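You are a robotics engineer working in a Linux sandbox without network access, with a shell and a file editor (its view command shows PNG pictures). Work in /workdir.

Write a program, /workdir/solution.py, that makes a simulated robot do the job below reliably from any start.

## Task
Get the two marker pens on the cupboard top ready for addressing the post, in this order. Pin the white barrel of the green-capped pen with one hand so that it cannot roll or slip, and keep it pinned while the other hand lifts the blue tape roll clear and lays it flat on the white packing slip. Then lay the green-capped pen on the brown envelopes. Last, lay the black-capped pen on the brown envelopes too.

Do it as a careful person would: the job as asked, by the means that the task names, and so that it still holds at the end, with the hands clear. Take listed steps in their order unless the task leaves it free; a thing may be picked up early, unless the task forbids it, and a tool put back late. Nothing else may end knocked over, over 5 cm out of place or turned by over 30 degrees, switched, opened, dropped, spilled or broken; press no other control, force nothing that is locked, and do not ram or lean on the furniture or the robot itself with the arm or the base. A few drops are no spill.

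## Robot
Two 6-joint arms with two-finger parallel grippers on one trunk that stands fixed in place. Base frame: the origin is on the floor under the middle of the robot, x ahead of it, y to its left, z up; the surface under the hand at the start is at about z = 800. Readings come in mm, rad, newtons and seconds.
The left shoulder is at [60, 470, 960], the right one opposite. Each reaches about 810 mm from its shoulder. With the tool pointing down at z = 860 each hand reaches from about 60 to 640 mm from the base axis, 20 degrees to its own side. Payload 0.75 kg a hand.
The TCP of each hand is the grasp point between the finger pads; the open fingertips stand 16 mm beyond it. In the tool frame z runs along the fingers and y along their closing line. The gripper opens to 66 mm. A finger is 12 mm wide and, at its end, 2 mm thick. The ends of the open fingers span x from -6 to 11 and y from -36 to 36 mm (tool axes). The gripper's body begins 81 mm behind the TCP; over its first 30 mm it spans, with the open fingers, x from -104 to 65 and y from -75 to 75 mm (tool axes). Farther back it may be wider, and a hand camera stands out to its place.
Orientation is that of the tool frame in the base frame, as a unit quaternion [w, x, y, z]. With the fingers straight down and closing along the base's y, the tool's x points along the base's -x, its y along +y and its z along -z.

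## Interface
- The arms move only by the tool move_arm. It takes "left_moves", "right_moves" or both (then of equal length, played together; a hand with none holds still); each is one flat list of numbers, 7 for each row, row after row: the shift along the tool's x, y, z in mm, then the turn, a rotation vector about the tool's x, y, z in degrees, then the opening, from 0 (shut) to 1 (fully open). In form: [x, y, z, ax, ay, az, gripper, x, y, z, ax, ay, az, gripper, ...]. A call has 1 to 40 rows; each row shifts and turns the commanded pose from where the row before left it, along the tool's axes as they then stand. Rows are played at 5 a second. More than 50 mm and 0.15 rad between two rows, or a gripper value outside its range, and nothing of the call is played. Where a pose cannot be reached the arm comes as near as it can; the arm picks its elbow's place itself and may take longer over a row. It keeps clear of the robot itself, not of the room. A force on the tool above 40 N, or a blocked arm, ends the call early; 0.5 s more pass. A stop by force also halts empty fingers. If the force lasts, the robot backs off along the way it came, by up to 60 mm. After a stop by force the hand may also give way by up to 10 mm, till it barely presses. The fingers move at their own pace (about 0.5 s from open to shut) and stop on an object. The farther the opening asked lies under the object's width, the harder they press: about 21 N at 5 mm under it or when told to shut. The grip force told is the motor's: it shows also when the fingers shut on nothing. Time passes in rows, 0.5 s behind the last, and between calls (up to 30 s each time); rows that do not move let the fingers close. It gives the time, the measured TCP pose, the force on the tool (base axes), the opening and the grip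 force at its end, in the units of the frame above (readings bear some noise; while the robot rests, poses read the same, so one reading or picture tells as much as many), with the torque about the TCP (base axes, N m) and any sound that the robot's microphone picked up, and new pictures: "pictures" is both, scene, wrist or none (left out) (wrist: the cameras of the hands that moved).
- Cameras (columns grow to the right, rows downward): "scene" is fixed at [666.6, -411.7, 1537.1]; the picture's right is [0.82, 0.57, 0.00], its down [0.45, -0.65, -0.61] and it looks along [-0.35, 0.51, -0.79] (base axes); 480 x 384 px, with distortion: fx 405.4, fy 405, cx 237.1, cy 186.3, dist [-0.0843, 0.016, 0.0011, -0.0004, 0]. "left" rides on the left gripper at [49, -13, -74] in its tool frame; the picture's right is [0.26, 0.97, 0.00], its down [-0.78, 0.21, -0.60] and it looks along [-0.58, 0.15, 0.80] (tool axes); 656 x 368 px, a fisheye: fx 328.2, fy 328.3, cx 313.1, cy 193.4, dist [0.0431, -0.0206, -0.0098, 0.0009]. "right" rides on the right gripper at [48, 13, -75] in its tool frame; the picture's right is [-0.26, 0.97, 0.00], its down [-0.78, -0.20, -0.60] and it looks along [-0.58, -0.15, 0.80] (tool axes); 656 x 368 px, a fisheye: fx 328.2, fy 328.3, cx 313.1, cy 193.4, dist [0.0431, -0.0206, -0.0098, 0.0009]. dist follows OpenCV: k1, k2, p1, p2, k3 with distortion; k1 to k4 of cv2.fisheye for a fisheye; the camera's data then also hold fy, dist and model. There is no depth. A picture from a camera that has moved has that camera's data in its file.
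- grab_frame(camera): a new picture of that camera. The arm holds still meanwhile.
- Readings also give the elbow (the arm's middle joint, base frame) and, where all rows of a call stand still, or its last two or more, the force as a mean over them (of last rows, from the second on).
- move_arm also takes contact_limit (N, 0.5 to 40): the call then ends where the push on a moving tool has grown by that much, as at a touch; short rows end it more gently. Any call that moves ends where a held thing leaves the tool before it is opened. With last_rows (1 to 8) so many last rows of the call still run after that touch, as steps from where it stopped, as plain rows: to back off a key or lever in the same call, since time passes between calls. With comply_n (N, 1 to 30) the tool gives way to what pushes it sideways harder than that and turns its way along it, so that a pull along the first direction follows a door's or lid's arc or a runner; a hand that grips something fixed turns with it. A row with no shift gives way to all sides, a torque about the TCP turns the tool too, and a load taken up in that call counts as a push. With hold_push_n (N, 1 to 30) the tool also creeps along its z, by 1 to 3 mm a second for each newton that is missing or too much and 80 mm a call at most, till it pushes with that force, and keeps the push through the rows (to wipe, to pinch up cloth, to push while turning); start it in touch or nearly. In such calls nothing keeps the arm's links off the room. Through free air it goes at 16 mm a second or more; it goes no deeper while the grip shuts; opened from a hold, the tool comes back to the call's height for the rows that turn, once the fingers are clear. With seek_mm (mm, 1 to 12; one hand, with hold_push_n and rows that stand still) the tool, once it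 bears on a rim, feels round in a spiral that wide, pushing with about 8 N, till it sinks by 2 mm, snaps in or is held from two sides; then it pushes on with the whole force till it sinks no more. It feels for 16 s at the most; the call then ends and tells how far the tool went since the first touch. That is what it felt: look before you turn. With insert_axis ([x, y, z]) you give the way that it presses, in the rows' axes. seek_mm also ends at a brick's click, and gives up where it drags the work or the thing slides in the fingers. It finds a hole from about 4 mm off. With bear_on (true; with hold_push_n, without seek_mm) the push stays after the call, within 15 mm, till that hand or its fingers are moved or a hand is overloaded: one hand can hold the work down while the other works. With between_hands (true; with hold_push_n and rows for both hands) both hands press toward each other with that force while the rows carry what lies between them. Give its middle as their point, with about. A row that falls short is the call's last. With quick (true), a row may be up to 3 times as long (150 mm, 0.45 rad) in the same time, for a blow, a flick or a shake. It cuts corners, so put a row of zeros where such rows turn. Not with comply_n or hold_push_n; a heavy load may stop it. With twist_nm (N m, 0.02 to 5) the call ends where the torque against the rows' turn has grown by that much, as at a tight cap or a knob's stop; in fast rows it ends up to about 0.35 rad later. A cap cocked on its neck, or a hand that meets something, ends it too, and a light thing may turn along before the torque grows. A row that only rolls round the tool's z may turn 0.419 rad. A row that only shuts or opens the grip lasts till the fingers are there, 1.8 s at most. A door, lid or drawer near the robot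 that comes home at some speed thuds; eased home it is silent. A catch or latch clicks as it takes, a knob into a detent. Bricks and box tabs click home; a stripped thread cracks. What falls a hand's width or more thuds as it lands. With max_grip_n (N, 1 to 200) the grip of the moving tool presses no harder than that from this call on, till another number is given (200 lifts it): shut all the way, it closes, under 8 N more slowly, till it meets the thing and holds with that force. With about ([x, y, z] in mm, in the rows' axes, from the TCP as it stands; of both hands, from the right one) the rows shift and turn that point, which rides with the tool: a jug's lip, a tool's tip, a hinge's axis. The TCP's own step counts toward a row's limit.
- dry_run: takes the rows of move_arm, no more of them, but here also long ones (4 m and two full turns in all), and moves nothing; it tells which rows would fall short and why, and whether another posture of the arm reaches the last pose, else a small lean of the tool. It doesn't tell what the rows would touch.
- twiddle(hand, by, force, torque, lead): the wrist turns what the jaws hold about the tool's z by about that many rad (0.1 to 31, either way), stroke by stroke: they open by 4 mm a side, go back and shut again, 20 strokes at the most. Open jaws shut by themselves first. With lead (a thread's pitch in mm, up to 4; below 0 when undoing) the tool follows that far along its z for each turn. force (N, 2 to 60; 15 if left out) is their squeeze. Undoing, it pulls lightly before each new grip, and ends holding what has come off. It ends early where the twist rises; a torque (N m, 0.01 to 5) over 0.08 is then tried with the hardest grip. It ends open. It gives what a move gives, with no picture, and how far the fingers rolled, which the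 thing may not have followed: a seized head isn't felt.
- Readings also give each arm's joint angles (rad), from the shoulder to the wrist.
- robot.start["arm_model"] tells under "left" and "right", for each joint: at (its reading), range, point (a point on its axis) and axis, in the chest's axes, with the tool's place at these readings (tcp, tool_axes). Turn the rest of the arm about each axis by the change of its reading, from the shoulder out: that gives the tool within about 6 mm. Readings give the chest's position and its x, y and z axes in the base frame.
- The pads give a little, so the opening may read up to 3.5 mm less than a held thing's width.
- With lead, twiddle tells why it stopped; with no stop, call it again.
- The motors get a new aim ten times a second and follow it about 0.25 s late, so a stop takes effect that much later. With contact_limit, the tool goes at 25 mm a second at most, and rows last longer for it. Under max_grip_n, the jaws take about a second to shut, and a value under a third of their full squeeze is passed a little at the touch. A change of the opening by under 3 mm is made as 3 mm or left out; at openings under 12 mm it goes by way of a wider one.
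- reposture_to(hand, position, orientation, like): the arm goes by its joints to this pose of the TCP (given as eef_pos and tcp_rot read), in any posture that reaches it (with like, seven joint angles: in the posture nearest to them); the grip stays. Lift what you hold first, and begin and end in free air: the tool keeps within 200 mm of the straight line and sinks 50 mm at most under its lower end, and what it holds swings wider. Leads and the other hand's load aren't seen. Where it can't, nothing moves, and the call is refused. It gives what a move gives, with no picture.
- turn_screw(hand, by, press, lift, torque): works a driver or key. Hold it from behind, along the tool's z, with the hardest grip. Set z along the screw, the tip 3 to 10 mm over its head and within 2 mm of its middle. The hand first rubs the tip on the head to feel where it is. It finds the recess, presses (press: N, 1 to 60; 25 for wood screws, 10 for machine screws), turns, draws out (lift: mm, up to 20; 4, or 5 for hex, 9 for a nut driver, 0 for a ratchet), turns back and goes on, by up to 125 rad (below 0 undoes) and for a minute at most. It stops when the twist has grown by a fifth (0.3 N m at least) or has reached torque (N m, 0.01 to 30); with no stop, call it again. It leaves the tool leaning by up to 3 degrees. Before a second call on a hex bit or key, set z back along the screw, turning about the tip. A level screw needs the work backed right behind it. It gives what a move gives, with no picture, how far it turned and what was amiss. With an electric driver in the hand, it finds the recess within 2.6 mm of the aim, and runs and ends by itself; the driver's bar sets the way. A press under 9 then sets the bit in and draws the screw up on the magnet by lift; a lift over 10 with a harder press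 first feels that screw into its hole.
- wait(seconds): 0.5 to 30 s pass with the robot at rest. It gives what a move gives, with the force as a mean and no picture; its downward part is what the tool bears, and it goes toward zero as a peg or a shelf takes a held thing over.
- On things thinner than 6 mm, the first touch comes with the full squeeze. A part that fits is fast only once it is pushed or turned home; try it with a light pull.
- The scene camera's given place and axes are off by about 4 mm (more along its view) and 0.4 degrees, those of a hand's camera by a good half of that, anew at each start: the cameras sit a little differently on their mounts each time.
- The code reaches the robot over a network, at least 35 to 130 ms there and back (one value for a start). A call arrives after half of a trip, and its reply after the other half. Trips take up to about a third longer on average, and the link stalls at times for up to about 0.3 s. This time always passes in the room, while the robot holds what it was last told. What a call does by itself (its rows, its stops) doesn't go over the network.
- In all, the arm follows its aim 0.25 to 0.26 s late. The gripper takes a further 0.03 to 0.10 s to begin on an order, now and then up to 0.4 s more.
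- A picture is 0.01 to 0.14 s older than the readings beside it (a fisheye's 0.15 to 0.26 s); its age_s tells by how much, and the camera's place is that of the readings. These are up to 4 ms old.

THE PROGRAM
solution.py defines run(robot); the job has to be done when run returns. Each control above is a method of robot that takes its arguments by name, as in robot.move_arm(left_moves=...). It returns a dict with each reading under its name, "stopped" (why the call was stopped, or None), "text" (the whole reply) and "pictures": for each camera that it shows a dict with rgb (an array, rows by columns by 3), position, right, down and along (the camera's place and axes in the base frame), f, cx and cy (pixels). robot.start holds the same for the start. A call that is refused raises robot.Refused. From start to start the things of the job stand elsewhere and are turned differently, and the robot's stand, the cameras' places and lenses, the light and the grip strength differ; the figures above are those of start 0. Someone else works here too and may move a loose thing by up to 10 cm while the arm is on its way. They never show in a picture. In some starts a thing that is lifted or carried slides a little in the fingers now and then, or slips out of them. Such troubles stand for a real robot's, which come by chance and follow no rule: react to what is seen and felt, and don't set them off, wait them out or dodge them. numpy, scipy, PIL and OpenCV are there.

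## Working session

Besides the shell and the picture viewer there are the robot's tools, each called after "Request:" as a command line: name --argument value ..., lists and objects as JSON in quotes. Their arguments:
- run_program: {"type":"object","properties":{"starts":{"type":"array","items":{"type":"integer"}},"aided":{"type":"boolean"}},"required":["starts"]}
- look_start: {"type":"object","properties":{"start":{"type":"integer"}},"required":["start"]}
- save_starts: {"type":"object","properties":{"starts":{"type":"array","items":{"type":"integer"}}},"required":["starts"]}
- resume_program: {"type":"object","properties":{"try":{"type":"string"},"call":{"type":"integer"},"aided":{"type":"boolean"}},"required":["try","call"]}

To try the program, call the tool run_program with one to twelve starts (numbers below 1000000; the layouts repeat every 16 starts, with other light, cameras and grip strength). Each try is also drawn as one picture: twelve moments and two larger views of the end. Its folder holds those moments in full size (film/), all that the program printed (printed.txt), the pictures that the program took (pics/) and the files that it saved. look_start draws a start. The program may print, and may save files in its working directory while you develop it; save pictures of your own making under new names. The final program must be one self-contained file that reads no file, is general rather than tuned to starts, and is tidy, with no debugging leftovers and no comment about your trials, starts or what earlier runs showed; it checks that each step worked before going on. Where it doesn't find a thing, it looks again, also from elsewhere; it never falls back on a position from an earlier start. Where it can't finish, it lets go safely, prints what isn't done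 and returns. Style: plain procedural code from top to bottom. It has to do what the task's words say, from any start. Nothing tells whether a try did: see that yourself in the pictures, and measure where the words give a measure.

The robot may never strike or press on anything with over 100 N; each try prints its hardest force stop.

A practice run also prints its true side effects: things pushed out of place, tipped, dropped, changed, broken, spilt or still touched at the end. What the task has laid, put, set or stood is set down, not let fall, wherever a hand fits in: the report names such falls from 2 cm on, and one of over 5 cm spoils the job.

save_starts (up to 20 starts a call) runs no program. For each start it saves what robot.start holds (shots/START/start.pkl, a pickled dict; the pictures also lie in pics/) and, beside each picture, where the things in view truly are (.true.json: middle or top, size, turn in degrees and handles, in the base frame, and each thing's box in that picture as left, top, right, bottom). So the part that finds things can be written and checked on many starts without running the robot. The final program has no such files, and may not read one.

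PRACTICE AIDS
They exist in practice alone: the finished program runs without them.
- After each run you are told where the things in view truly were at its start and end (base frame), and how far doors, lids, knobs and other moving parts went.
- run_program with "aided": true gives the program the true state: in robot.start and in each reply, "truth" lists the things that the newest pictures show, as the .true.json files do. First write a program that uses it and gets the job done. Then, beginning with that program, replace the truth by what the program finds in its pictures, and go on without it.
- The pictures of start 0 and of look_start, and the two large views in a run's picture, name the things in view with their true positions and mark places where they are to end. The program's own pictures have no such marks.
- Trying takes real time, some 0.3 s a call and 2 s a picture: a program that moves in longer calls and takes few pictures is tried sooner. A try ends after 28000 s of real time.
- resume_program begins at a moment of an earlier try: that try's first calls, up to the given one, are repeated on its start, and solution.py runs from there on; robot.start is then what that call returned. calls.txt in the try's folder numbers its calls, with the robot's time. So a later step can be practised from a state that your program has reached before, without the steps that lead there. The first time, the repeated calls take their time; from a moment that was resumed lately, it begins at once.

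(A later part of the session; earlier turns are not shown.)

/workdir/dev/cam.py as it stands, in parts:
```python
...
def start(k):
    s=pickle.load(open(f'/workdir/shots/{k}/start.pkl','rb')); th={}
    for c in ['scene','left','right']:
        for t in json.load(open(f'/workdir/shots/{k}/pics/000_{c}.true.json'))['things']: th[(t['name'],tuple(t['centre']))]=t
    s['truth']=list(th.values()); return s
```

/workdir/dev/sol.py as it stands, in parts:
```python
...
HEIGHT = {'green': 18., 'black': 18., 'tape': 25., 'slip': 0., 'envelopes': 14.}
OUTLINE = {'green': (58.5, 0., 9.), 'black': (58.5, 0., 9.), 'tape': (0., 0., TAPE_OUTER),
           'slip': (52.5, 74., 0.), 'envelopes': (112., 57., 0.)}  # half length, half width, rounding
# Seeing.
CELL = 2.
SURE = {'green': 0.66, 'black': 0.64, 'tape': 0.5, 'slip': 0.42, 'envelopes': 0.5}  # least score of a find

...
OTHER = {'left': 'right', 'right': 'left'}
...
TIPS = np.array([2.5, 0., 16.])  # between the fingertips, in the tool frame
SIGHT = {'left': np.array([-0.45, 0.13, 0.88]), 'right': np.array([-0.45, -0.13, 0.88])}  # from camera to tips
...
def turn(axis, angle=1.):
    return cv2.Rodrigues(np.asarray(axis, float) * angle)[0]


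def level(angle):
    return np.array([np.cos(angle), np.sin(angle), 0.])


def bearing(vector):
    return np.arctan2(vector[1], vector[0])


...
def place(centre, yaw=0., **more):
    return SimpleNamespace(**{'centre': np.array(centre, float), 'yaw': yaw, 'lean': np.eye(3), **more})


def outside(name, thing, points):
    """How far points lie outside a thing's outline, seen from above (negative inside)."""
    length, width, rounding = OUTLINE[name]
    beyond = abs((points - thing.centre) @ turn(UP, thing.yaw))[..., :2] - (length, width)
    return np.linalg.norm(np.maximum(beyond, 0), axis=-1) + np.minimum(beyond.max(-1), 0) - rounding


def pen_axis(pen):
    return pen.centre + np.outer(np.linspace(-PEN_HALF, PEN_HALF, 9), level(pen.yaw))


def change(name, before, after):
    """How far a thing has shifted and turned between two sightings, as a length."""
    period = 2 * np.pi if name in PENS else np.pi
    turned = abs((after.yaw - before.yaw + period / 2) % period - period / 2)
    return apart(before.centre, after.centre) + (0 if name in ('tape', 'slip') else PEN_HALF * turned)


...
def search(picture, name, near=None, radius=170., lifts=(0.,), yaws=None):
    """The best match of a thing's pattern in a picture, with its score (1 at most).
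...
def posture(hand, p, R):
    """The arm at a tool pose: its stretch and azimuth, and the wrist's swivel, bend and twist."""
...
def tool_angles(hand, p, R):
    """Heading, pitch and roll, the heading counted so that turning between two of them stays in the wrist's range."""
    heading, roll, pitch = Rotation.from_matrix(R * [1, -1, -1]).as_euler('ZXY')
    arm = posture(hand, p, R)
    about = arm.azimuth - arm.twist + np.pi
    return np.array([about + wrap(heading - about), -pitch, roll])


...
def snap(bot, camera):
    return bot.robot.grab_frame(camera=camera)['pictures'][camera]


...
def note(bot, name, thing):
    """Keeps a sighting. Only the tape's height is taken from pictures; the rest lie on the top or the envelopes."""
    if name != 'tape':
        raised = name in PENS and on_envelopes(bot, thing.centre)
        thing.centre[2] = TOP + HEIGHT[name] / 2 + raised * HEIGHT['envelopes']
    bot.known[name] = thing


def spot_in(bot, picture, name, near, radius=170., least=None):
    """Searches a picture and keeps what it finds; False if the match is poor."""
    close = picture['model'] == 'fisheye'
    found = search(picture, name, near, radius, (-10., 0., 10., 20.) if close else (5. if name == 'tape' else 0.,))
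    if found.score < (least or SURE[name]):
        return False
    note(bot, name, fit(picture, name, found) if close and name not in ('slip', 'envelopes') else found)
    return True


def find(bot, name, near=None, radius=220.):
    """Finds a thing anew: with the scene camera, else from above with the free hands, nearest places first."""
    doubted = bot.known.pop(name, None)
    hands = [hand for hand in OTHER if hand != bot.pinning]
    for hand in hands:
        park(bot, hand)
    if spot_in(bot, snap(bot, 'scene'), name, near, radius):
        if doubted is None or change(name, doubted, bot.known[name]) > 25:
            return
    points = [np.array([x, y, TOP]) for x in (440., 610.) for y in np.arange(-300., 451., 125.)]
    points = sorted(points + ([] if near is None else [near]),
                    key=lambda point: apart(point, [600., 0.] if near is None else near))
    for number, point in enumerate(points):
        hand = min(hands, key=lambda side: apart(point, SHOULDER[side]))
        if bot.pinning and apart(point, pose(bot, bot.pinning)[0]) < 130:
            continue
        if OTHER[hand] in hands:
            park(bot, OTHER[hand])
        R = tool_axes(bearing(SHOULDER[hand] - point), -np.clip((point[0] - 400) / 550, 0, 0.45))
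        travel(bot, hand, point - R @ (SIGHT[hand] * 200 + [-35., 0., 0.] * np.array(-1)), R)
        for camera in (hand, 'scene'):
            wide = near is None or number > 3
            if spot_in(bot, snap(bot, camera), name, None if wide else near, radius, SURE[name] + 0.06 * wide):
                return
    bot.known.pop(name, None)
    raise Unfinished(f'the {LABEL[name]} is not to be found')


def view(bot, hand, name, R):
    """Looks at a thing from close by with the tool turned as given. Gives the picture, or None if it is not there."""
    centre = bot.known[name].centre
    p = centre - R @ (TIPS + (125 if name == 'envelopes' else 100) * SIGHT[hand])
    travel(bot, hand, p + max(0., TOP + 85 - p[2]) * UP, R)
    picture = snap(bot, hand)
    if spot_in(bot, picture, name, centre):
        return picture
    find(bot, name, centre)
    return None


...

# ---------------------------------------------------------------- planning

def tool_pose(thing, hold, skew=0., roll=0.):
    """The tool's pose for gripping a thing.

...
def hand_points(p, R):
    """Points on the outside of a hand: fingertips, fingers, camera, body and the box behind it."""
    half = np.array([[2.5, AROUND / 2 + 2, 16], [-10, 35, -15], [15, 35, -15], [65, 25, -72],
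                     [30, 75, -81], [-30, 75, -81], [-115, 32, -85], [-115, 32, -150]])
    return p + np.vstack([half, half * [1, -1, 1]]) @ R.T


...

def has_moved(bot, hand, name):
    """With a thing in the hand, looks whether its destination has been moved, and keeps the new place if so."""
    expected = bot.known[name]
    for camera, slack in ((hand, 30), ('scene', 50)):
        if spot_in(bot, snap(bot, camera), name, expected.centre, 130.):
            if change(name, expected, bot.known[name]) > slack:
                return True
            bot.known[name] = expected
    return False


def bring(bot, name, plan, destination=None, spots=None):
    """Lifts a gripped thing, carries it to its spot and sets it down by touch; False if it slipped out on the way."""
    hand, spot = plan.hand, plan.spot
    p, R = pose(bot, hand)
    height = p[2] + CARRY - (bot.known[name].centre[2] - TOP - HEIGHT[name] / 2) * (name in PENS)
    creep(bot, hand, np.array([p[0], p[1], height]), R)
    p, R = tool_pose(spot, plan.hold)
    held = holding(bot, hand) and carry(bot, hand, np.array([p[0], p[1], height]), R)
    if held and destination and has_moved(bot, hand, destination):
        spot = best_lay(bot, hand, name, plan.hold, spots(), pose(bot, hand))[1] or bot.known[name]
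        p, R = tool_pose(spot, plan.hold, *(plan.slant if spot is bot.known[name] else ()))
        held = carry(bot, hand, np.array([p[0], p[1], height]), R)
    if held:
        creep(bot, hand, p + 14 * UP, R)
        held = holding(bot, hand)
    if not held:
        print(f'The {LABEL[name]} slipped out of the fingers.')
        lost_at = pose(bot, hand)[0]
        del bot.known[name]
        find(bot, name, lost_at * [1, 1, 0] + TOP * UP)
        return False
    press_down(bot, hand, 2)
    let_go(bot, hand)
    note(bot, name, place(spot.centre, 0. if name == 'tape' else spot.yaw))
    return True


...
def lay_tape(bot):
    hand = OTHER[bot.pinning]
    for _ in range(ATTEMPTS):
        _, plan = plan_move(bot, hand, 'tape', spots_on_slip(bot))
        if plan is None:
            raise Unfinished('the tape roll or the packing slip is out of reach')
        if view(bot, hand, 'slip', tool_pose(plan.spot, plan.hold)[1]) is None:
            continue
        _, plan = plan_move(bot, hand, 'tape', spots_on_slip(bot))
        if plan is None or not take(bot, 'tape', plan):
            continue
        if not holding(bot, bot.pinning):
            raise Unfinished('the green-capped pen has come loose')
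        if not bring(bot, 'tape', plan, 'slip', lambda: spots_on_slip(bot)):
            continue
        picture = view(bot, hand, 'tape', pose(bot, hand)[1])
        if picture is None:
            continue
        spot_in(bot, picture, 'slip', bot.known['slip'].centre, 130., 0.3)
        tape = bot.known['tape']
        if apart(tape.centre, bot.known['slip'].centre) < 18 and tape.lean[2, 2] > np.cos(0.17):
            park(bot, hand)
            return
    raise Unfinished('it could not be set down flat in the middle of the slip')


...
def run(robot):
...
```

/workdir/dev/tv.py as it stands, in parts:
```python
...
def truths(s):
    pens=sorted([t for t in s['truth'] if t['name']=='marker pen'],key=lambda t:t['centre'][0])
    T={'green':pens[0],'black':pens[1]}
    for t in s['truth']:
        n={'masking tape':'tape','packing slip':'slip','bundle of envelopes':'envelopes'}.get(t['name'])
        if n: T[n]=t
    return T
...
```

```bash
    raise Unfinished('it could not be set down flat in the middle of the slip')


def unpin(bot):
    let_go(bot, bot.pinning)
    bot.pinning = None


def rests_on_envelopes(bot, name):
    """Whether a pen lies well inside the envelopes' edges and not across the other pen."""
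    pen, other = bot.known[name], next(pen for pen in PENS if pen != name)
    beyond = outside('envelopes', bot.known['envelopes'], pen_axis(pen))
    return beyond.max() < 8 and beyond[4] < -15 and outside(other, bot.known[other], pen_axis(pen)).min() > 2


def lay_pen(bot, name):
    """Lays a pen on the envelopes, by way of a place on the top if no hand can do it in one go."""
    for _ in range(ATTEMPTS):
        hand = nearer_hand(bot, 'envelopes')
        cost, plan = plan_move(bot, hand, name, spots_on_envelopes(bot, name))
        if cost > 7:
            spots = spots_between(bot, name, hand)
            relay_cost, relay = min((plan_move(bot, side, name, spots) for side in OTHER), key=lambda pair: pair[0])
            if relay_cost + 2 < cost:
                park(bot, OTHER[relay.hand])
                if take(bot, name, relay):
                    bring(bot, name, relay)
                continue
        if plan is None:
            raise Unfinished('it is out of reach')
        park(bot, OTHER[hand])
        if not check_envelopes(bot, hand, tool_pose(plan.spot, plan.hold)[1]):
            continue
        _, plan = plan_move(bot, hand, name, spots_on_envelopes(bot, name))
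        if plan is None or not take(bot, name, plan):
            continue
        if not bring(bot, name, plan, 'envelopes', lambda: spots_on_envelopes(bot, name)):
            continue
        if check_envelopes(bot, hand, pose(bot, hand)[1], name) and rests_on_envelopes(bot, name):
            return
    raise Unfinished('it could not be set down on the envelopes')


def check_envelopes(bot, hand, R, just_laid=None):
    """Looks at the envelopes and at the pens that should lie on them; False if one of these had to be sought."""
    pens = [name for name in PENS if name == just_laid or on_envelopes(bot, bot.known[name].centre)]
    picture = view(bot, hand, 'envelopes', R)
    if picture is None:
        return False
    missing = [name for name in pens if not spot_in(bot, picture, name, bot.known[name].centre, 120., 0.55)]
    for name in missing:
        find(bot, name, bot.known[name].centre)
    return not missing


def withdraw(bot):
    """Sets down whatever a hand still holds and takes both hands away."""
    for hand in OTHER:
        try:
            if holding(bot, hand):
                press_down(bot, hand, 2)
                let_go(bot, hand)
            park(bot, hand)
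        except (Unfinished, bot.robot.Refused) as trouble:
            print(f'The {hand} hand could not be taken away: {trouble}')


def run(robot):
    bot = SimpleNamespace(robot=robot, last=robot.start, opening={'left': OPEN, 'right': OPEN},
                          known={}, pinning=None, first_place=None)
    to_do = ['pin the green-capped pen', 'lay the tape roll on the packing slip',
             'lay the green-capped pen on the envelopes', 'lay the black-capped pen on the envelopes']
    try:
        survey(bot)
        pin_green_pen(bot)
        print('Done:', to_do.pop(0))
        lay_tape(bot)
        unpin(bot)
        print('Done:', to_do.pop(0))
        for name in PENS:
            lay_pen(bot, name)
            print('Done:', to_do.pop(0))
        if not rests_on_envelopes(bot, 'green'):
            to_do.append('put the green-capped pen back on the envelopes')
            lay_pen(bot, 'green')
    except (Unfinished, robot.Refused) as trouble:
        print(f'Not done: {"; ".join(to_do)}. Reason: {trouble}.')
    withdraw(bot)
E
cd dev && cat > tf.py <<'E'
import sys,time
from cam import *
import sol as S
from types import SimpleNamespace
ims=[]
def draw(im,p,name,f):
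    if name in('slip','envelopes'):
        a,b,_=S.OUTLINE[name]; k=np.array([[1,1,1],[1,-1,1],[-1,-1,1],[-1,1,1],[1,1,1]])*[a,b,S.HEIGHT[name]/2]
        P=f.centre+np.concatenate([np.linspace(k[i],k[i+1],20) for i in range(4)])@S.turn(S.UP,f.yaw).T
        cv2.polylines(im,[np.round(S.project(p,P)*16).astype(np.int32)],True,(255,0,255),1,cv2.LINE_AA,4); return
    for w,pts in S.solids(name):
        o=cv2.convexHull(S.project(p,f.centre+pts@(f.lean@S.turn(S.UP,f.yaw)).T)); cv2.polylines(im,[np.round(o*16).astype(np.int32)],True,(255,0,255),1,cv2.LINE_AA,4)
if __name__=='__main__':
  mode=sys.argv[1]
  for run in sys.argv[2:]:
    for e in pickle.load(open(f'../runs/{run}/log.pkl','rb')):
        w=e['tag'].split(); p=e['pic']
        if len(w)<2: continue
        n={'pin':'green'}.get(w[0],w[0])
        if mode=='pick':
            if e['cam']=='scene' or w[1] not in('hover','near'): continue
            t=e['truth'][n]; c=np.array(t['centre']); t0=time.time()
            if w[1]=='hover': f=S.search(p,n,c,170,(-10,0,10,20))
            else: f=S.search(p,n,g.centre,22,g.centre[2]-800-S.HEIGHT[n]/2+np.array([-10,0,10]),[g.yaw])
            g=S.fit(p,n,f)
            print(run[4:],e['tag'].ljust(12),'score %.2f agree %.2f'%(f.score,g.agreement),(g.centre-c).round(1),'yaw %.1f'%((np.degrees(g.yaw)-t['yaw']+180)%360-180),'t %.2f'%(time.time()-t0))
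        else:
            if w[1] not in('over','laid'): continue
            n='slip' if n=='tape' else 'envelopes'; t=e['truth'][n]; c=np.array(t['centre'])
            g=S.search(p,n,c,130,(-10,0,10,20) if e['cam']!='scene' else (0,))
            print(run[4:],e['tag'].ljust(12),e['cam'],n,'score %.2f'%g.score,(g.centre-c).round(1),'yaw %.1f'%((np.degrees(g.yaw)-t['yaw']+90)%180-90))
            if e['cam']=='scene': continue
        im=p['rgb'].copy(); draw(im,p,n,g); cv2.putText(im,run[4:]+' '+e['tag'],(4,14),0,.5,(255,0,255)); ims.append(cv2.resize(im,None,fx=.7,fy=.7,interpolation=cv2.INTER_AREA))
  save('v.png',ims[:24],4)
E
python tf.py pick 004_start9 004_start12 003_start5 004_start0 004_start1; python tf.py lay 004_start9 004_start12 003_start5 004_start0
```

```text
start9 pin hover    score 0.88 agree 0.91 [-0.1 -2.7 -5. ] yaw 1.9 t 2.54
start9 pin near     score 0.47 agree 0.81 [-3.1 -5.  -7.6] yaw 3.2 t 0.14
start9 tape hover   score 0.86 agree 0.93 [-4.4  0.9 -2.8] yaw 87.0 t 0.17
start9 tape near    score 0.49 agree 0.90 [4.  1.5 4.8] yaw 86.0 t 0.13
start9 green hover  score 0.94 agree 0.87 [-1.5 -3.2 -6.3] yaw 1.9 t 2.54
start9 green near   score 0.75 agree 0.89 [ 1.1 -1.8  2.1] yaw 2.1 t 0.15
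start9 black hover  score 0.93 agree 0.89 [ 1.  -3.5 -7.9] yaw 0.3 t 2.57
start9 black near   score 0.70 agree 0.89 [ 1.5 -1.9 -5.5] yaw 0.7 t 0.15
start12 pin hover    score 0.82 agree 0.88 [ 4.5 -0.  -7.8] yaw 3.2 t 2.63
start12 pin near     score 0.47 agree 0.82 [-4.2  0.2 -8. ] yaw 6.0 t 0.15
start12 tape hover   score 0.88 agree 0.91 [ 2.9 -2.9 -1.8] yaw 86.0 t 0.18
start12 tape near    score 0.54 agree 0.90 [-0.1 -1.8 -0.5] yaw 86.0 t 0.14
start12 green hover  score 0.92 agree 0.78 [ 3.9  0.8 -8.2] yaw 3.3 t 2.49
start12 green near   score 0.76 agree 0.87 [-0.   4.1 -2.7] yaw 4.1 t 0.14
start12 black hover  score 0.91 agree 0.83 [ 3.2 -3.1 -1.3] yaw -1.4 t 2.48
start12 black near   score 0.77 agree 0.86 [ 2.5 -4.9 -1.5] yaw -1.3 t 0.15
start12 black hover  score 0.77 agree 0.59 [ 6.4  4.  -8.3] yaw 3.0 t 2.46
start12 black near   score 0.71 agree 0.67 [-0.   2.5 -6.2] yaw 4.2 t 0.15
start5 pin hover    score 0.80 agree 0.87 [2.9 7.1 8.7] yaw 0.6 t 2.43
start5 pin near     score 0.48 agree 0.84 [ 4.9  3.5 10.7] yaw 0.0 t 0.15
start5 tape hover   score 0.87 agree 0.92 [ 4.7 -8.6  0.6] yaw 89.0 t 0.16
start5 tape near    score 0.51 agree 0.90 [ 0.2 -6.2  1.5] yaw 89.0 t 0.13
start5 green hover  score 0.92 agree 0.88 [-2.8  6.7  0.5] yaw 1.4 t 2.47
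start5 green near   score 0.63 agree 0.87 [0.8 8.3 7.4] yaw 0.7 t 0.15
start5 black hover  score 0.85 agree 0.78 [ 4.  -3.   3.4] yaw 1.0 t 2.51
start5 black near   score 0.71 agree 0.88 [ 6.5 -5.7  8.4] yaw 0.4 t 0.14
start0 pin hover    score 0.83 agree 0.88 [-2.8  1.1  2. ] yaw 3.7 t 2.50
start0 pin near     score 0.47 agree 0.81 [-6.1 -1.6  1.8] yaw 5.3 t 0.15
start0 tape hover   score 0.95 agree 0.91 [ 1.9  2.  -9.6] yaw 89.0 t 0.17
start0 tape near    score 0.60 agree 0.89 [ -1.2   0.5 -10.1] yaw 89.0 t 0.13
start0 green hover  score 0.92 agree 0.85 [-2.4  0.9  1. ] yaw 3.4 t 2.41
start0 green near   score 0.79 agree 0.86 [0.  1.5 7.6] yaw 2.9 t 0.15
start0 black hover  score 0.80 agree 0.65 [ 1.9 -1.3  3.9] yaw 2.7 t 2.41
start0 black near   score 0.78 agree 0.70 [ 1.5 -1.7  2.4] yaw 2.6 t 0.14
start1 pin hover    score 0.76 agree 0.91 [ 2.5 -1.7 -3.2] yaw 3.6 t 2.44
start1 pin near     score 0.48 agree 0.85 [-2.3 -2.1 -7.1] yaw 5.0 t 0.14
start1 tape hover   score 0.96 agree 0.92 [2.7 1.7 1.3] yaw 88.0 t 0.16
start1 tape near    score 0.58 agree 0.89 [-2.3  0.  -0.8] yaw 88.0 t 0.13
start1 green hover  score 0.90 agree 0.84 [ 1.1 -2.4 -5. ] yaw 3.8 t 2.39
start1 green near   score 0.81 agree 0.90 [ 2.5 -1.   1.1] yaw 3.5 t 0.14
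start1 black hover  score 0.90 agree 0.85 [ 2.3  2.1 -3.6] yaw -0.3 t 2.40
start1 black near   score -0.07 agree -0.17 [-86.8  -3.2  19.9] yaw -28.9 t 0.13
start9 tape over    left slip score 0.11 [ -2. -46. -10.] yaw 8.0
start9 tape over    scene slip score 0.24 [8. 2. 0.] yaw 0.0
start9 tape laid    left slip score 0.21 [-12.  -2. -10.] yaw 4.0
start9 tape laid    scene slip score 0.31 [8. 2. 0.] yaw 0.0
start9 green over   right envelopes score 0.20 [  0.   0. -10.] yaw 1.0
start9 green laid   right envelopes score 0.57 [  0.   0. -10.] yaw 1.0
start9 green laid   scene envelopes score 0.76 [10.  6.  0.] yaw 1.0
start9 black over   right envelopes score 0.22 [  2.  -6. -10.] yaw 1.0
start9 black laid   right envelopes score 0.61 [  0.  -8. -10.] yaw 1.0
start9 black laid   scene envelopes score 0.68 [10.  6.  0.] yaw 1.0
start12 tape over    left slip score 0.13 [-40.  50. -10.] yaw -65.0
start12 tape over    scene slip score 0.38 [ 2. 16.  0.] yaw -1.0
start12 tape laid    left slip score 0.21 [ 4. -2.  0.] yaw -1.0
start12 tape laid    scene slip score 0.19 [ 2. 14.  0.] yaw -1.0
start12 green over   right envelopes score 0.22 [  2.   0. -10.] yaw 3.0
start12 green laid   right envelopes score 0.56 [  6.  -4. -10.] yaw 3.0
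start12 green laid   scene envelopes score 0.79 [2. 8. 0.] yaw -1.0
start12 black over   left envelopes score 0.11 [-64.  46. -10.] yaw 87.0
start12 black laid   left envelopes score 0.19 [-2.  2.  0.] yaw -1.0
start12 black laid   scene envelopes score 0.79 [2. 8. 0.] yaw -1.0
start12 black over   right envelopes score 0.20 [  2.  -4. -10.] yaw -1.0
start12 black laid   right envelopes score 0.51 [  6.  -4. -10.] yaw 3.0
start12 black laid   scene envelopes score 0.68 [2. 8. 0.] yaw -1.0
start5 tape over    left slip score 0.14 [-30.  -4.  10.] yaw 88.0
start5 tape over    scene slip score 0.43 [0. 2. 0.] yaw 0.0
start5 tape laid    left slip score 0.22 [ 10. -10.   0.] yaw 0.0
start5 tape laid    scene slip score 0.26 [0. 2. 0.] yaw 0.0
start5 green over   right envelopes score 0.15 [-4.  6.  0.] yaw 0.0
start5 green laid   right envelopes score 0.55 [-8. 10.  0.] yaw 0.0
start5 green laid   scene envelopes score 0.78 [-2. -2.  0.] yaw 0.0
start5 black over   right envelopes score 0.16 [  4. -10.   0.] yaw 0.0
start5 black laid   right envelopes score 0.61 [-4. -6.  0.] yaw 0.0
start5 black laid   scene envelopes score 0.64 [-2. -2.  0.] yaw 0.0
start0 tape over    left slip score 0.17 [-124.   38.   20.] yaw -89.0
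start0 tape over    scene slip score 0.33 [ 4. 10.  0.] yaw -5.0
start0 tape laid    left slip score 0.23 [ 22. -14. -10.] yaw -89.0
start0 tape laid    scene slip score 0.20 [ 2. 10.  0.] yaw -1.0
start0 green over   right envelopes score 0.23 [-10.  -2. -10.] yaw 3.0
start0 green laid   right envelopes score 0.71 [-6. -6.  0.] yaw 3.0
start0 green laid   scene envelopes score 0.81 [4. 2. 0.] yaw -1.0
start0 black over   right envelopes score 0.25 [  6. -12.   0.] yaw 2.0
start0 black laid   right envelopes score 0.54 [ -4. -12. -10.] yaw 1.0
start0 black laid   scene envelopes score 0.78 [4. 2. 0.] yaw 1.0
```

View /workdir/dev/v.png

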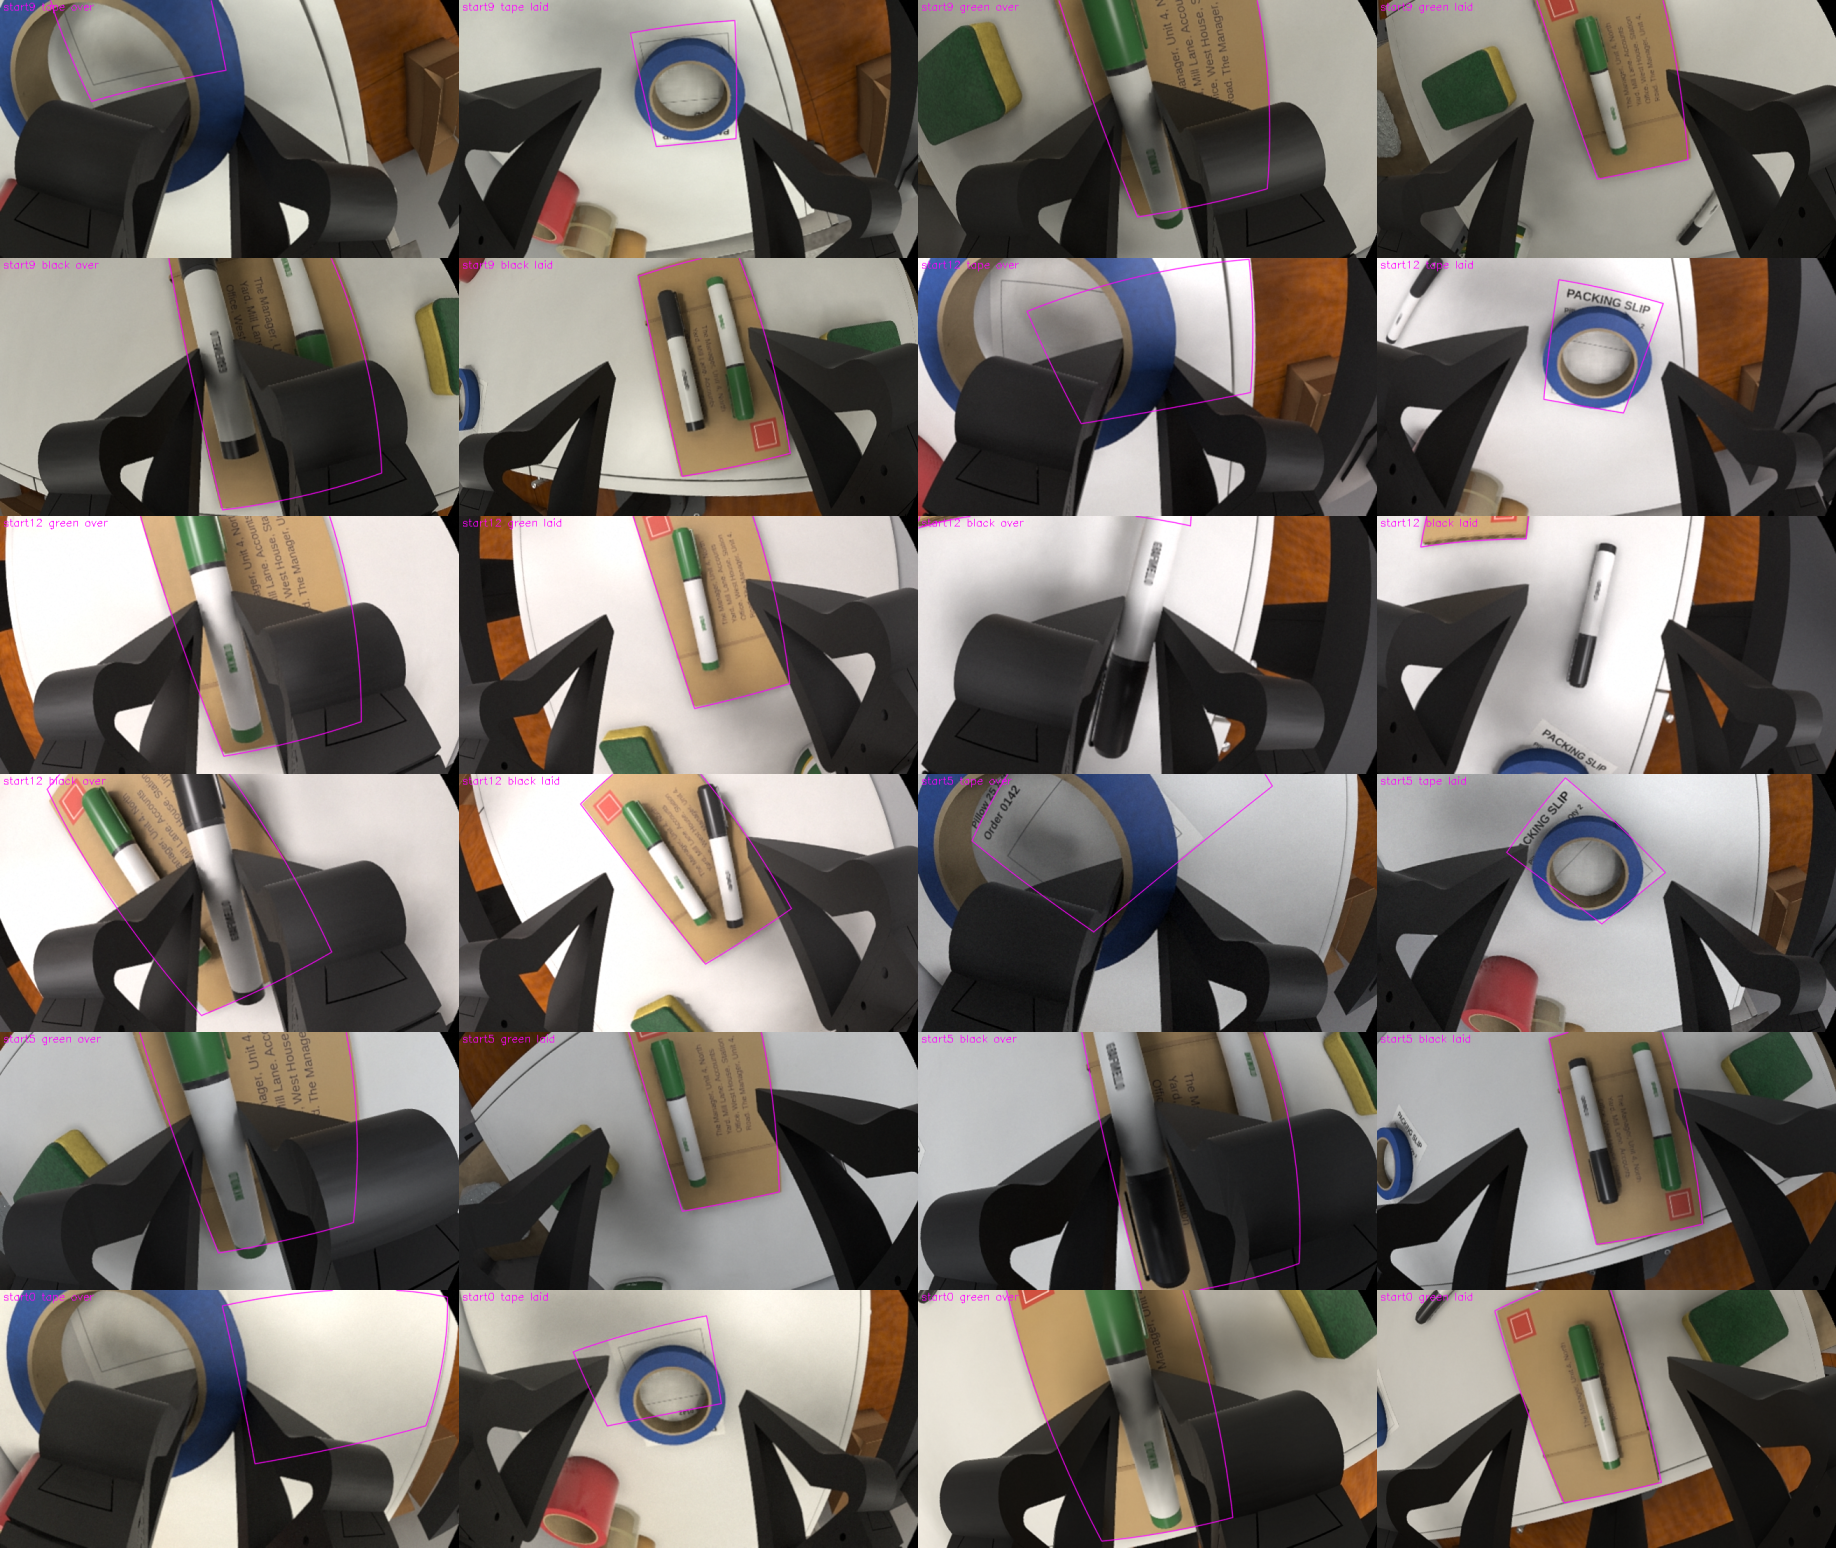

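```bash
cd /workdir/dev && python - <<'E'
s=open('sol.py').read()
s=s.replace('''CELL = 2.
''','''CELL = 2.  # of the top views
LIFTS = (-8., 4., 16.)  # heights at which a thing is sought in a hand's pictures, as the hand's own is uncertain
''')
s=s.replace("(-10., 0., 10., 20.) if close else (5. if name == 'tape' else 0.,))","LIFTS if close else (5. if name == 'tape' else 0.,))")
s=s.replace("point - R @ (SIGHT[hand] * 200 + [-35., 0., 0.] * np.array(-1))","point - R @ (200 * SIGHT[hand] + [35., 0., 0.])")
s=s.replace("""    p = centre - R @ (TIPS + (125 if name == 'envelopes' else 100) * SIGHT[hand])
""","""    p = centre - R @ (TIPS + (120 * SIGHT[hand] - [25., 0., 0.] if name == 'envelopes' else 100 * SIGHT[hand]))
""")
s=s.replace('''

# ---------------------------------------------------------------- planning
''','''

def resight(bot, picture, name):
    """Corrects the place of the slip or the envelopes from a hand's picture in which they are largely covered."""
    expected = bot.known[name]
    same = search(picture, name, expected.centre, 22., LIFTS, expected.yaw + np.radians([-4, 0, 4]))
    moved = search(picture, name, expected.centre, 130., LIFTS)
    found = moved if moved.score > same.score + 0.07 else same
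    if found.score < 0.12:
        return False
    note(bot, name, found)
    return True


# ---------------------------------------------------------------- planning
''')
a=s.index('def has_moved'); b=s.index('def bring')
s=s[:a]+'''def look_ahead(bot, hand, name):
    """With a thing in the hand, looks once more at where it is to go, and tells by how much that has changed."""
    expected = bot.known[name]
    if not (name == 'envelopes' and resight(bot, snap(bot, hand), name)):
        spot_in(bot, snap(bot, 'scene'), name, expected.centre, 130.)
        if change(name, expected, bot.known[name]) < 45:
            bot.known[name] = expected
    return change(name, expected, bot.known[name])


'''+s[b:]
s=s.replace("if held and destination and has_moved(bot, hand, destination):","if held and destination and look_ahead(bot, hand, destination) > 5:")
s=s.replace("""        spot_in(bot, picture, 'slip', bot.known['slip'].centre, 130., 0.3)
""","""        if not resight(bot, picture, 'slip'):
            find(bot, 'slip', bot.known['slip'].centre)
""")
open('sol.py','w').write(s)
E
cat > fake.py <<'E'
"""Kinematic stand-in: checks plans, twist, reach and clearance offline."""
import sys,time,pickle,copy
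import numpy as np, sol as S
from cam import start
from tv import truths
from scipy.spatial.transform import Rotation as Rot
from multiprocessing import Pool
class Fake:
    class Refused(Exception): pass
    def __init__(s,k,seed=None):
        st=start(k); T=truths(st); s.T={n:S.place(t['centre'],np.radians(t['yaw']) if n!='tape' else 0.) for n,t in T.items()}
        s.T['tape'].lean=S.turn([1,0,0],-.19)
        off=s.T['green'].centre-[400,39,809]; s.off=off
        s.clutter={'sponge':(off+[440,-300,0],52,832),'bottle':(off+[680,-340,0],45,1070),'stack':(off+[720,356,0],56,896),'stack2':(off+[720,468,0],56,896)}
        s.note=''
        if seed:
            rng=np.random.default_rng(seed); n=rng.choice(['black','black','slip','envelopes']); t=s.T[n]
            for _ in range(500):
                c=S.place(t.centre+rng.uniform(50,100)*S.level(rng.uniform(0,7)),t.yaw+rng.uniform(-.4,.4))
                a,b,r=S.OUTLINE[n]; P=c.centre+np.array([[u,v,0] for u in np.linspace(-a-r,a+r,7) for v in np.linspace(-b-r,b+r,5)])@S.turn(S.UP,c.yaw).T
                if P[:,0].min()>305+off[0] and P[:,0].max()<770+off[0] and all(S.outside(m,o,P).min()>12 for m,o in s.T.items() if m!=n) and all(np.hypot(*(P-q)[:,:2].T).min()>r_+10 for q,r_,_ in s.clutter.values()):
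                    s.T[n]=c; s.note=f'{n}->{c.centre[:2].round()} {np.degrees(c.yaw):.0f}'; break
        s.P={h:(np.array(st[h+'_eef_pos'],float),Rot.from_quat(np.roll(st[h+'_tcp_rot'],-1)).as_matrix()) for h in S.OTHER}
        s.w={'left':66,'right':66}; s.held={}; s.start=s.reply(); s.calls=0; s.worst={}; s.ev=[]
    def reply(s):
        r={'stopped':None}
        for h,(p,R) in s.P.items(): r.update({h+'_eef_pos':list(p),h+'_tcp_rot':np.roll(Rot.from_matrix(R).as_quat(),1),h+'_width':s.w[h],h+'_contact_force':[0,0,0]})
        return r
    def low(s,k,v):
        if v<s.worst.get(k,(1e9,))[0]: s.worst[k]=(round(float(v),2),s.calls)
    def move_arm(s,left_moves=None,right_moves=None,hold_push_n=None,**o):
        s.calls+=1; h='left' if left_moves else 'right'; rows=np.reshape(left_moves or right_moves,(-1,7)); p,R=s.P[h]
        assert len(rows)<=40
        for r in rows:
            assert np.linalg.norm(r[:3])<=50 and np.radians(np.linalg.norm(r[3:6]))<=.15 and 0<=r[6]<=1,r
            p=p+R@r[:3]; R=R@S.turn(np.radians(r[3:6])); a=S.posture(h,p,R)
            s.low('twist',3.05-abs(a.twist)); s.low('bend',a.bend); s.low('swivel',3.14-abs(a.swivel)); s.low('reach',606-a.stretch); s.low('close',a.stretch)
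            H=np.vstack([S.hand_points(p,R),p-200*R[:,2]])
            if h in s.held:
                n,d,M=s.held[h]; t=s.T[n]; t.centre=p+R@d; A=R@M
                if n!='tape': t.yaw=S.bearing(A[:,0]); H=np.vstack([H,t.centre+np.outer([-67,67],A[:,0])-9*S.UP])
                else: t.lean=A
            for k,(c,rad,top) in s.clutter.items(): s.low(k[:5],np.maximum(np.hypot(*(H-c)[:,:2].T)-rad,H[:,2]-top).min())
            s.low('wall',780+s.off[0]-H[:,0].max()); s.low('table',H[[3,4,5,6,11,12,13,14],2].min()-800)
            s.low('hands',np.linalg.norm(H[:,None]-S.hand_points(*s.P[S.OTHER[h]]),axis=2).min())
            for k,t in s.T.items():
                if k!='slip' and not any(k==v[0] for v in s.held.values()):
                    B=H[[3,4,5,6,11,12,13,14]]; s.low('bulk',np.maximum(S.outside(k,t,B),B[:,2]-t.centre[2]-S.HEIGHT[k]/2).min())
            w=r[6]*66
            if w==0 and h not in s.held:
                tip=p+R@S.TIPS
                for n in('green','black','tape'):
                    if (-20<S.outside(n,s.T[n],tip)<0 if n=='tape' else S.outside(n,s.T[n],tip)<0) and tip[2]<s.T[n].centre[2]+3:
                        t=s.T[n]; x=np.cross(S.UP,R[:,1]); y0=t.yaw
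                        if n!='tape': u=(t.centre-tip)@S.level(t.yaw); t.yaw+=(S.bearing(x)-t.yaw+np.pi/2)%np.pi-np.pi/2; t.centre=np.array([*(tip+u*S.level(t.yaw))[:2],t.centre[2]])
                        s.held[h]=(n,R.T@(t.centre-p),R.T@t.lean@S.turn(S.UP,t.yaw)); ang=np.degrees(S.tool_angles(h,p,R))
                        s.ev.append(f'{n[0]}{h[0].upper()}(p{ang[1]:.0f} s{np.degrees(y0-t.yaw):.0f} r{ang[2]:.0f} o{np.linalg.norm((t.centre-tip)[:2]):.0f} d{a.stretch:.0f} t{a.twist:.1f}'); break
            elif w>0 and h in s.held:
                n=s.held.pop(h)[0]; e=s.T['envelopes']; s.ev[-1]+=f'>{a.twist:.1f}'+(f' m{-S.outside("envelopes",e,S.pen_axis(s.T[n])).max():.0f}' if n!='tape' and S.outside('envelopes',e,s.T[n].centre)<0 else '')+')'
            s.w[h]=15.7 if h in s.held else w
        if hold_push_n:
            if h in s.held:
                n=s.held[h][0]; t=s.T[n]; dz=800+S.HEIGHT[n]/2+14*(S.outside('envelopes',s.T['envelopes'],t.centre)<0)-t.centre[2]; t.centre=t.centre+dz*S.UP
            else: H=S.hand_points(p,R); dz=800+14*(S.outside('envelopes',s.T['envelopes'],p)<0)-H[:,2].min()+5.5*abs(R[2,0])
            p=p+dz*S.UP
        s.P[h]=(p,R); return s.reply()
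def seen(bot,n): S.note(bot,n,copy.deepcopy(bot.robot.T[n])); return True
S.snap=lambda bot,c:{}
S.spot_in=lambda bot,pic,n,*a:seen(bot,n)
S.confirm=lambda bot,h,n:seen(bot,n)
S.resight=lambda bot,p,n:seen(bot,n)
LIM=dict(twist=.15,bend=.25,swivel=1.3,reach=5,close=260,spong=10,bottl=30,stack=25,wall=25,table=25,hands=45,bulk=10)
def one(a):
    r=Fake(*a); out=[]; S.print=lambda *x:out.append(' '.join(x)); t0=time.time(); S.run(r)
    return f"{a} {r.note} n{r.calls} {time.time()-t0:.0f}s {' '.join(r.ev[2:] if a[1] and 'slip' not in r.note else r.ev)} {[o for o in out if not o.startswith('Done')] or ''} { {k:v for k,v in r.worst.items() if v[0]<LIM[k]} or ''}"
if __name__=='__main__':
    jobs=[(k,None) for k in range(16)] if len(sys.argv)<2 else [(k%16,k+1) for k in range(int(sys.argv[1]),int(sys.argv[2]))]
    for l in Pool(2).imap(one,jobs): print(l,flush=True)
E
time python fake.py
```

```text
(0, None)  n150 4s gR(p15 s-0 r0 o35 d540 t2.4 tL(p-11 s0 r3 o47 d461 t0.5>1.6)>2.4) gR(p20 s0 r0 o2 d554 t2.4>0.7 m33) bR(p-39 s20 r6 o54 d585 t-1.3>1.9 m33)  
(1, None)  n197 6s gR(p30 s0 r0 o34 d570 t2.2 tL(p-0 s0 r11 o45 d463 t-0.4>-1.8)>2.2) gR(p-30 s10 r0 o13 d579 t-0.7>1.2 m33) bL(p36 s-10 r6 o1 d583 t-2.0>-1.6) bR(p-20 s0 r0 o13 d580 t-0.6>1.0 m33)  {'table': (15.06, 124)}
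(2, None)  n192 4s gR(p15 s-0 r0 o35 d540 t2.4 tL(p-11 s0 r3 o47 d461 t0.5>1.9)>2.4) gR(p-20 s0 r0 o2 d558 t-0.8>0.9 m33) bL(p29 s-10 r6 o14 d581 t-1.9>-2.2) bR(p10 s-0 r0 o1 d559 t2.2>0.6 m33)  
(3, None)  n194 3s gR(p15 s-0 r0 o35 d540 t2.4 tL(p-11 s0 r-3 o47 d523 t1.2>0.5)>2.4) gR(p-20 s0 r0 o2 d558 t-0.8>0.9 m33) bL(p29 s-0 r0 o2 d577 t2.3>2.1) bR(p10 s0 r0 o1 d548 t-1.7>-2.4 m33)  
(4, None)  n190 4s gR(p15 s-0 r0 o35 d540 t2.4 tL(p-11 s0 r-3 o47 d523 t1.2>1.1)>2.4) gR(p-20 s0 r0 o2 d558 t-0.8>0.3 m33) bL(p29 s10 r-6 o1 d573 t1.8>1.8) bR(p-0 s0 r0 o0 d560 t0.9>0.3 m33)  
(5, None)  n150 2s gR(p15 s-0 r0 o35 d503 t2.3 tL(p-11 s0 r3 o47 d500 t0.5>2.1)>2.3) gR(p10 s0 r-0 o1 d543 t2.4>0.7 m33) bR(p29 s10 r0 o53 d530 t-2.2>-1.5 m33)  
(6, None)  n148 3s gR(p15 s0 r0 o35 d503 t2.3 tL(p-11 s0 r3 o47 d500 t0.5>1.2)>2.3) gR(p-10 s0 r0 o1 d547 t-0.7>0.8 m33) bR(p-20 s0 r6 o29 d547 t-0.5>1.0 m33)  
(7, None)  n150 3s gR(p15 s-0 r0 o35 d540 t2.4 tL(p-11 s0 r3 o47 d461 t0.5>1.2)>2.4) gR(p-20 s0 r0 o2 d558 t-0.8>1.0 m33) bR(p-30 s10 r0 o53 d571 t-0.4>1.4 m33)  {'bulk': (9.71, 121)}
(8, None)  n191 4s gR(p15 s0 r0 o35 d540 t2.4 tL(p-11 s0 r3 o47 d461 t0.5>2.2)>2.4) gR(p-20 s-0 r0 o2 d558 t-0.8>1.1 m33) bL(p36 s-10 r0 o28 d573 t2.5>1.8) bR(p10 s0 r-0 o1 d548 t-1.7>-2.3 m33)  {'table': (15.88, 121)}
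(9, None)  n188 5s gR(p15 s-0 r0 o35 d475 t2.0 tL(p39 s0 r5 o47 d550 t-1.4>-1.2)>2.0) gR(p-20 s0 r0 o2 d488 t-1.2>0.3 m33) bR(p36 s-10 r6 o29 d584 t-2.1>-1.3) bR(p-10 s0 r0 o1 d494 t1.2>0.3 m33)  {'table': (14.48, 35)}
(10, None)  n190 7s gR(p15 s-0 r0 o35 d475 t2.0 tL(p-31 s0 r3 o47 d543 t0.6>1.1)>2.0) gR(p-20 s0 r-0 o2 d488 t-1.2>0.4 m33) bR(p-39 s0 r6 o1 d577 t-0.7>-1.7) bR(p-10 s-0 r0 o14 d475 t-0.9>0.2 m33)  
(11, None)  n193 7s gR(p15 s0 r0 o35 d503 t2.3 tL(p-11 s0 r3 o47 d500 t0.5>0.8)>2.3) gR(p20 s0 r0 o2 d515 t2.2>2.3 m33) bL(p-30 s0 r0 o2 d533 t0.7>0.1) bR(p10 s0 r0 o1 d509 t1.7>2.4 m33)  
(12, None)  n402 28s gR(p15 s-0 r0 o35 d540 t2.4 tL(p-11 s0 r-3 o47 d523 t1.2>0.8)>2.4) gR(p29 s-0 r0 o2 d529 t2.2>1.7 m33) bL(p29 s10 r0 o2 d572 t2.1>2.1) bR(p10 s0 r0 o1 d546 t1.1>1.0) bR(p10 s0 r0 o1 d521 t1.0>1.0) bR(p10 s0 r0 o1 d521 t1.0>1.0) bR(p10 s0 r0 o1 d521 t1.0>1.0) bR(p10 s0 r0 o1 d521 t1.0>1.0) bR(p10 s0 r0 o1 d521 t1.0>1.0) bR(p10 s0 r0 o1 d521 t1.0>1.0) ['Not done: lay the black-capped pen on the envelopes. Reason: it could not be set down on the envelopes.'] 
(13, None)  n198 5s gR(p15 s0 r0 o35 d540 t2.4 tL(p-11 s0 r3 o47 d461 t0.5>1.0)>2.4) gR(p-20 s0 r0 o2 d558 t-0.8>0.9 m33) bL(p10 s0 r6 o1 d554 t-1.9>-2.2) bR(p-20 s0 r0 o2 d551 t-0.6>0.8 m33)  
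(14, None)  n193 4s gR(p15 s-0 r0 o35 d540 t2.4 tL(p-11 s0 r3 o47 d461 t0.5>0.9)>2.4) gR(p-20 s0 r0 o2 d558 t-0.8>1.0 m33) bL(p36 s0 r0 o2 d583 t2.6>1.6) bR(p10 s0 r0 o1 d564 t-2.1>-2.3 m33)  {'table': (15.88, 121)}
(15, None)  n193 5s gR(p30 s0 r0 o34 d570 t2.2 tL(p-0 s0 r11 o45 d463 t-0.4>-1.7)>2.2) gR(p-30 s10 r0 o13 d579 t-0.7>1.2 m33) bL(p29 s10 r-6 o1 d575 t2.1>1.9) bR(p20 s-0 r0 o2 d584 t-2.1>-2.2 m33)  
real	0m52.530s
user	1m33.354s
sys	0m0.098s
```

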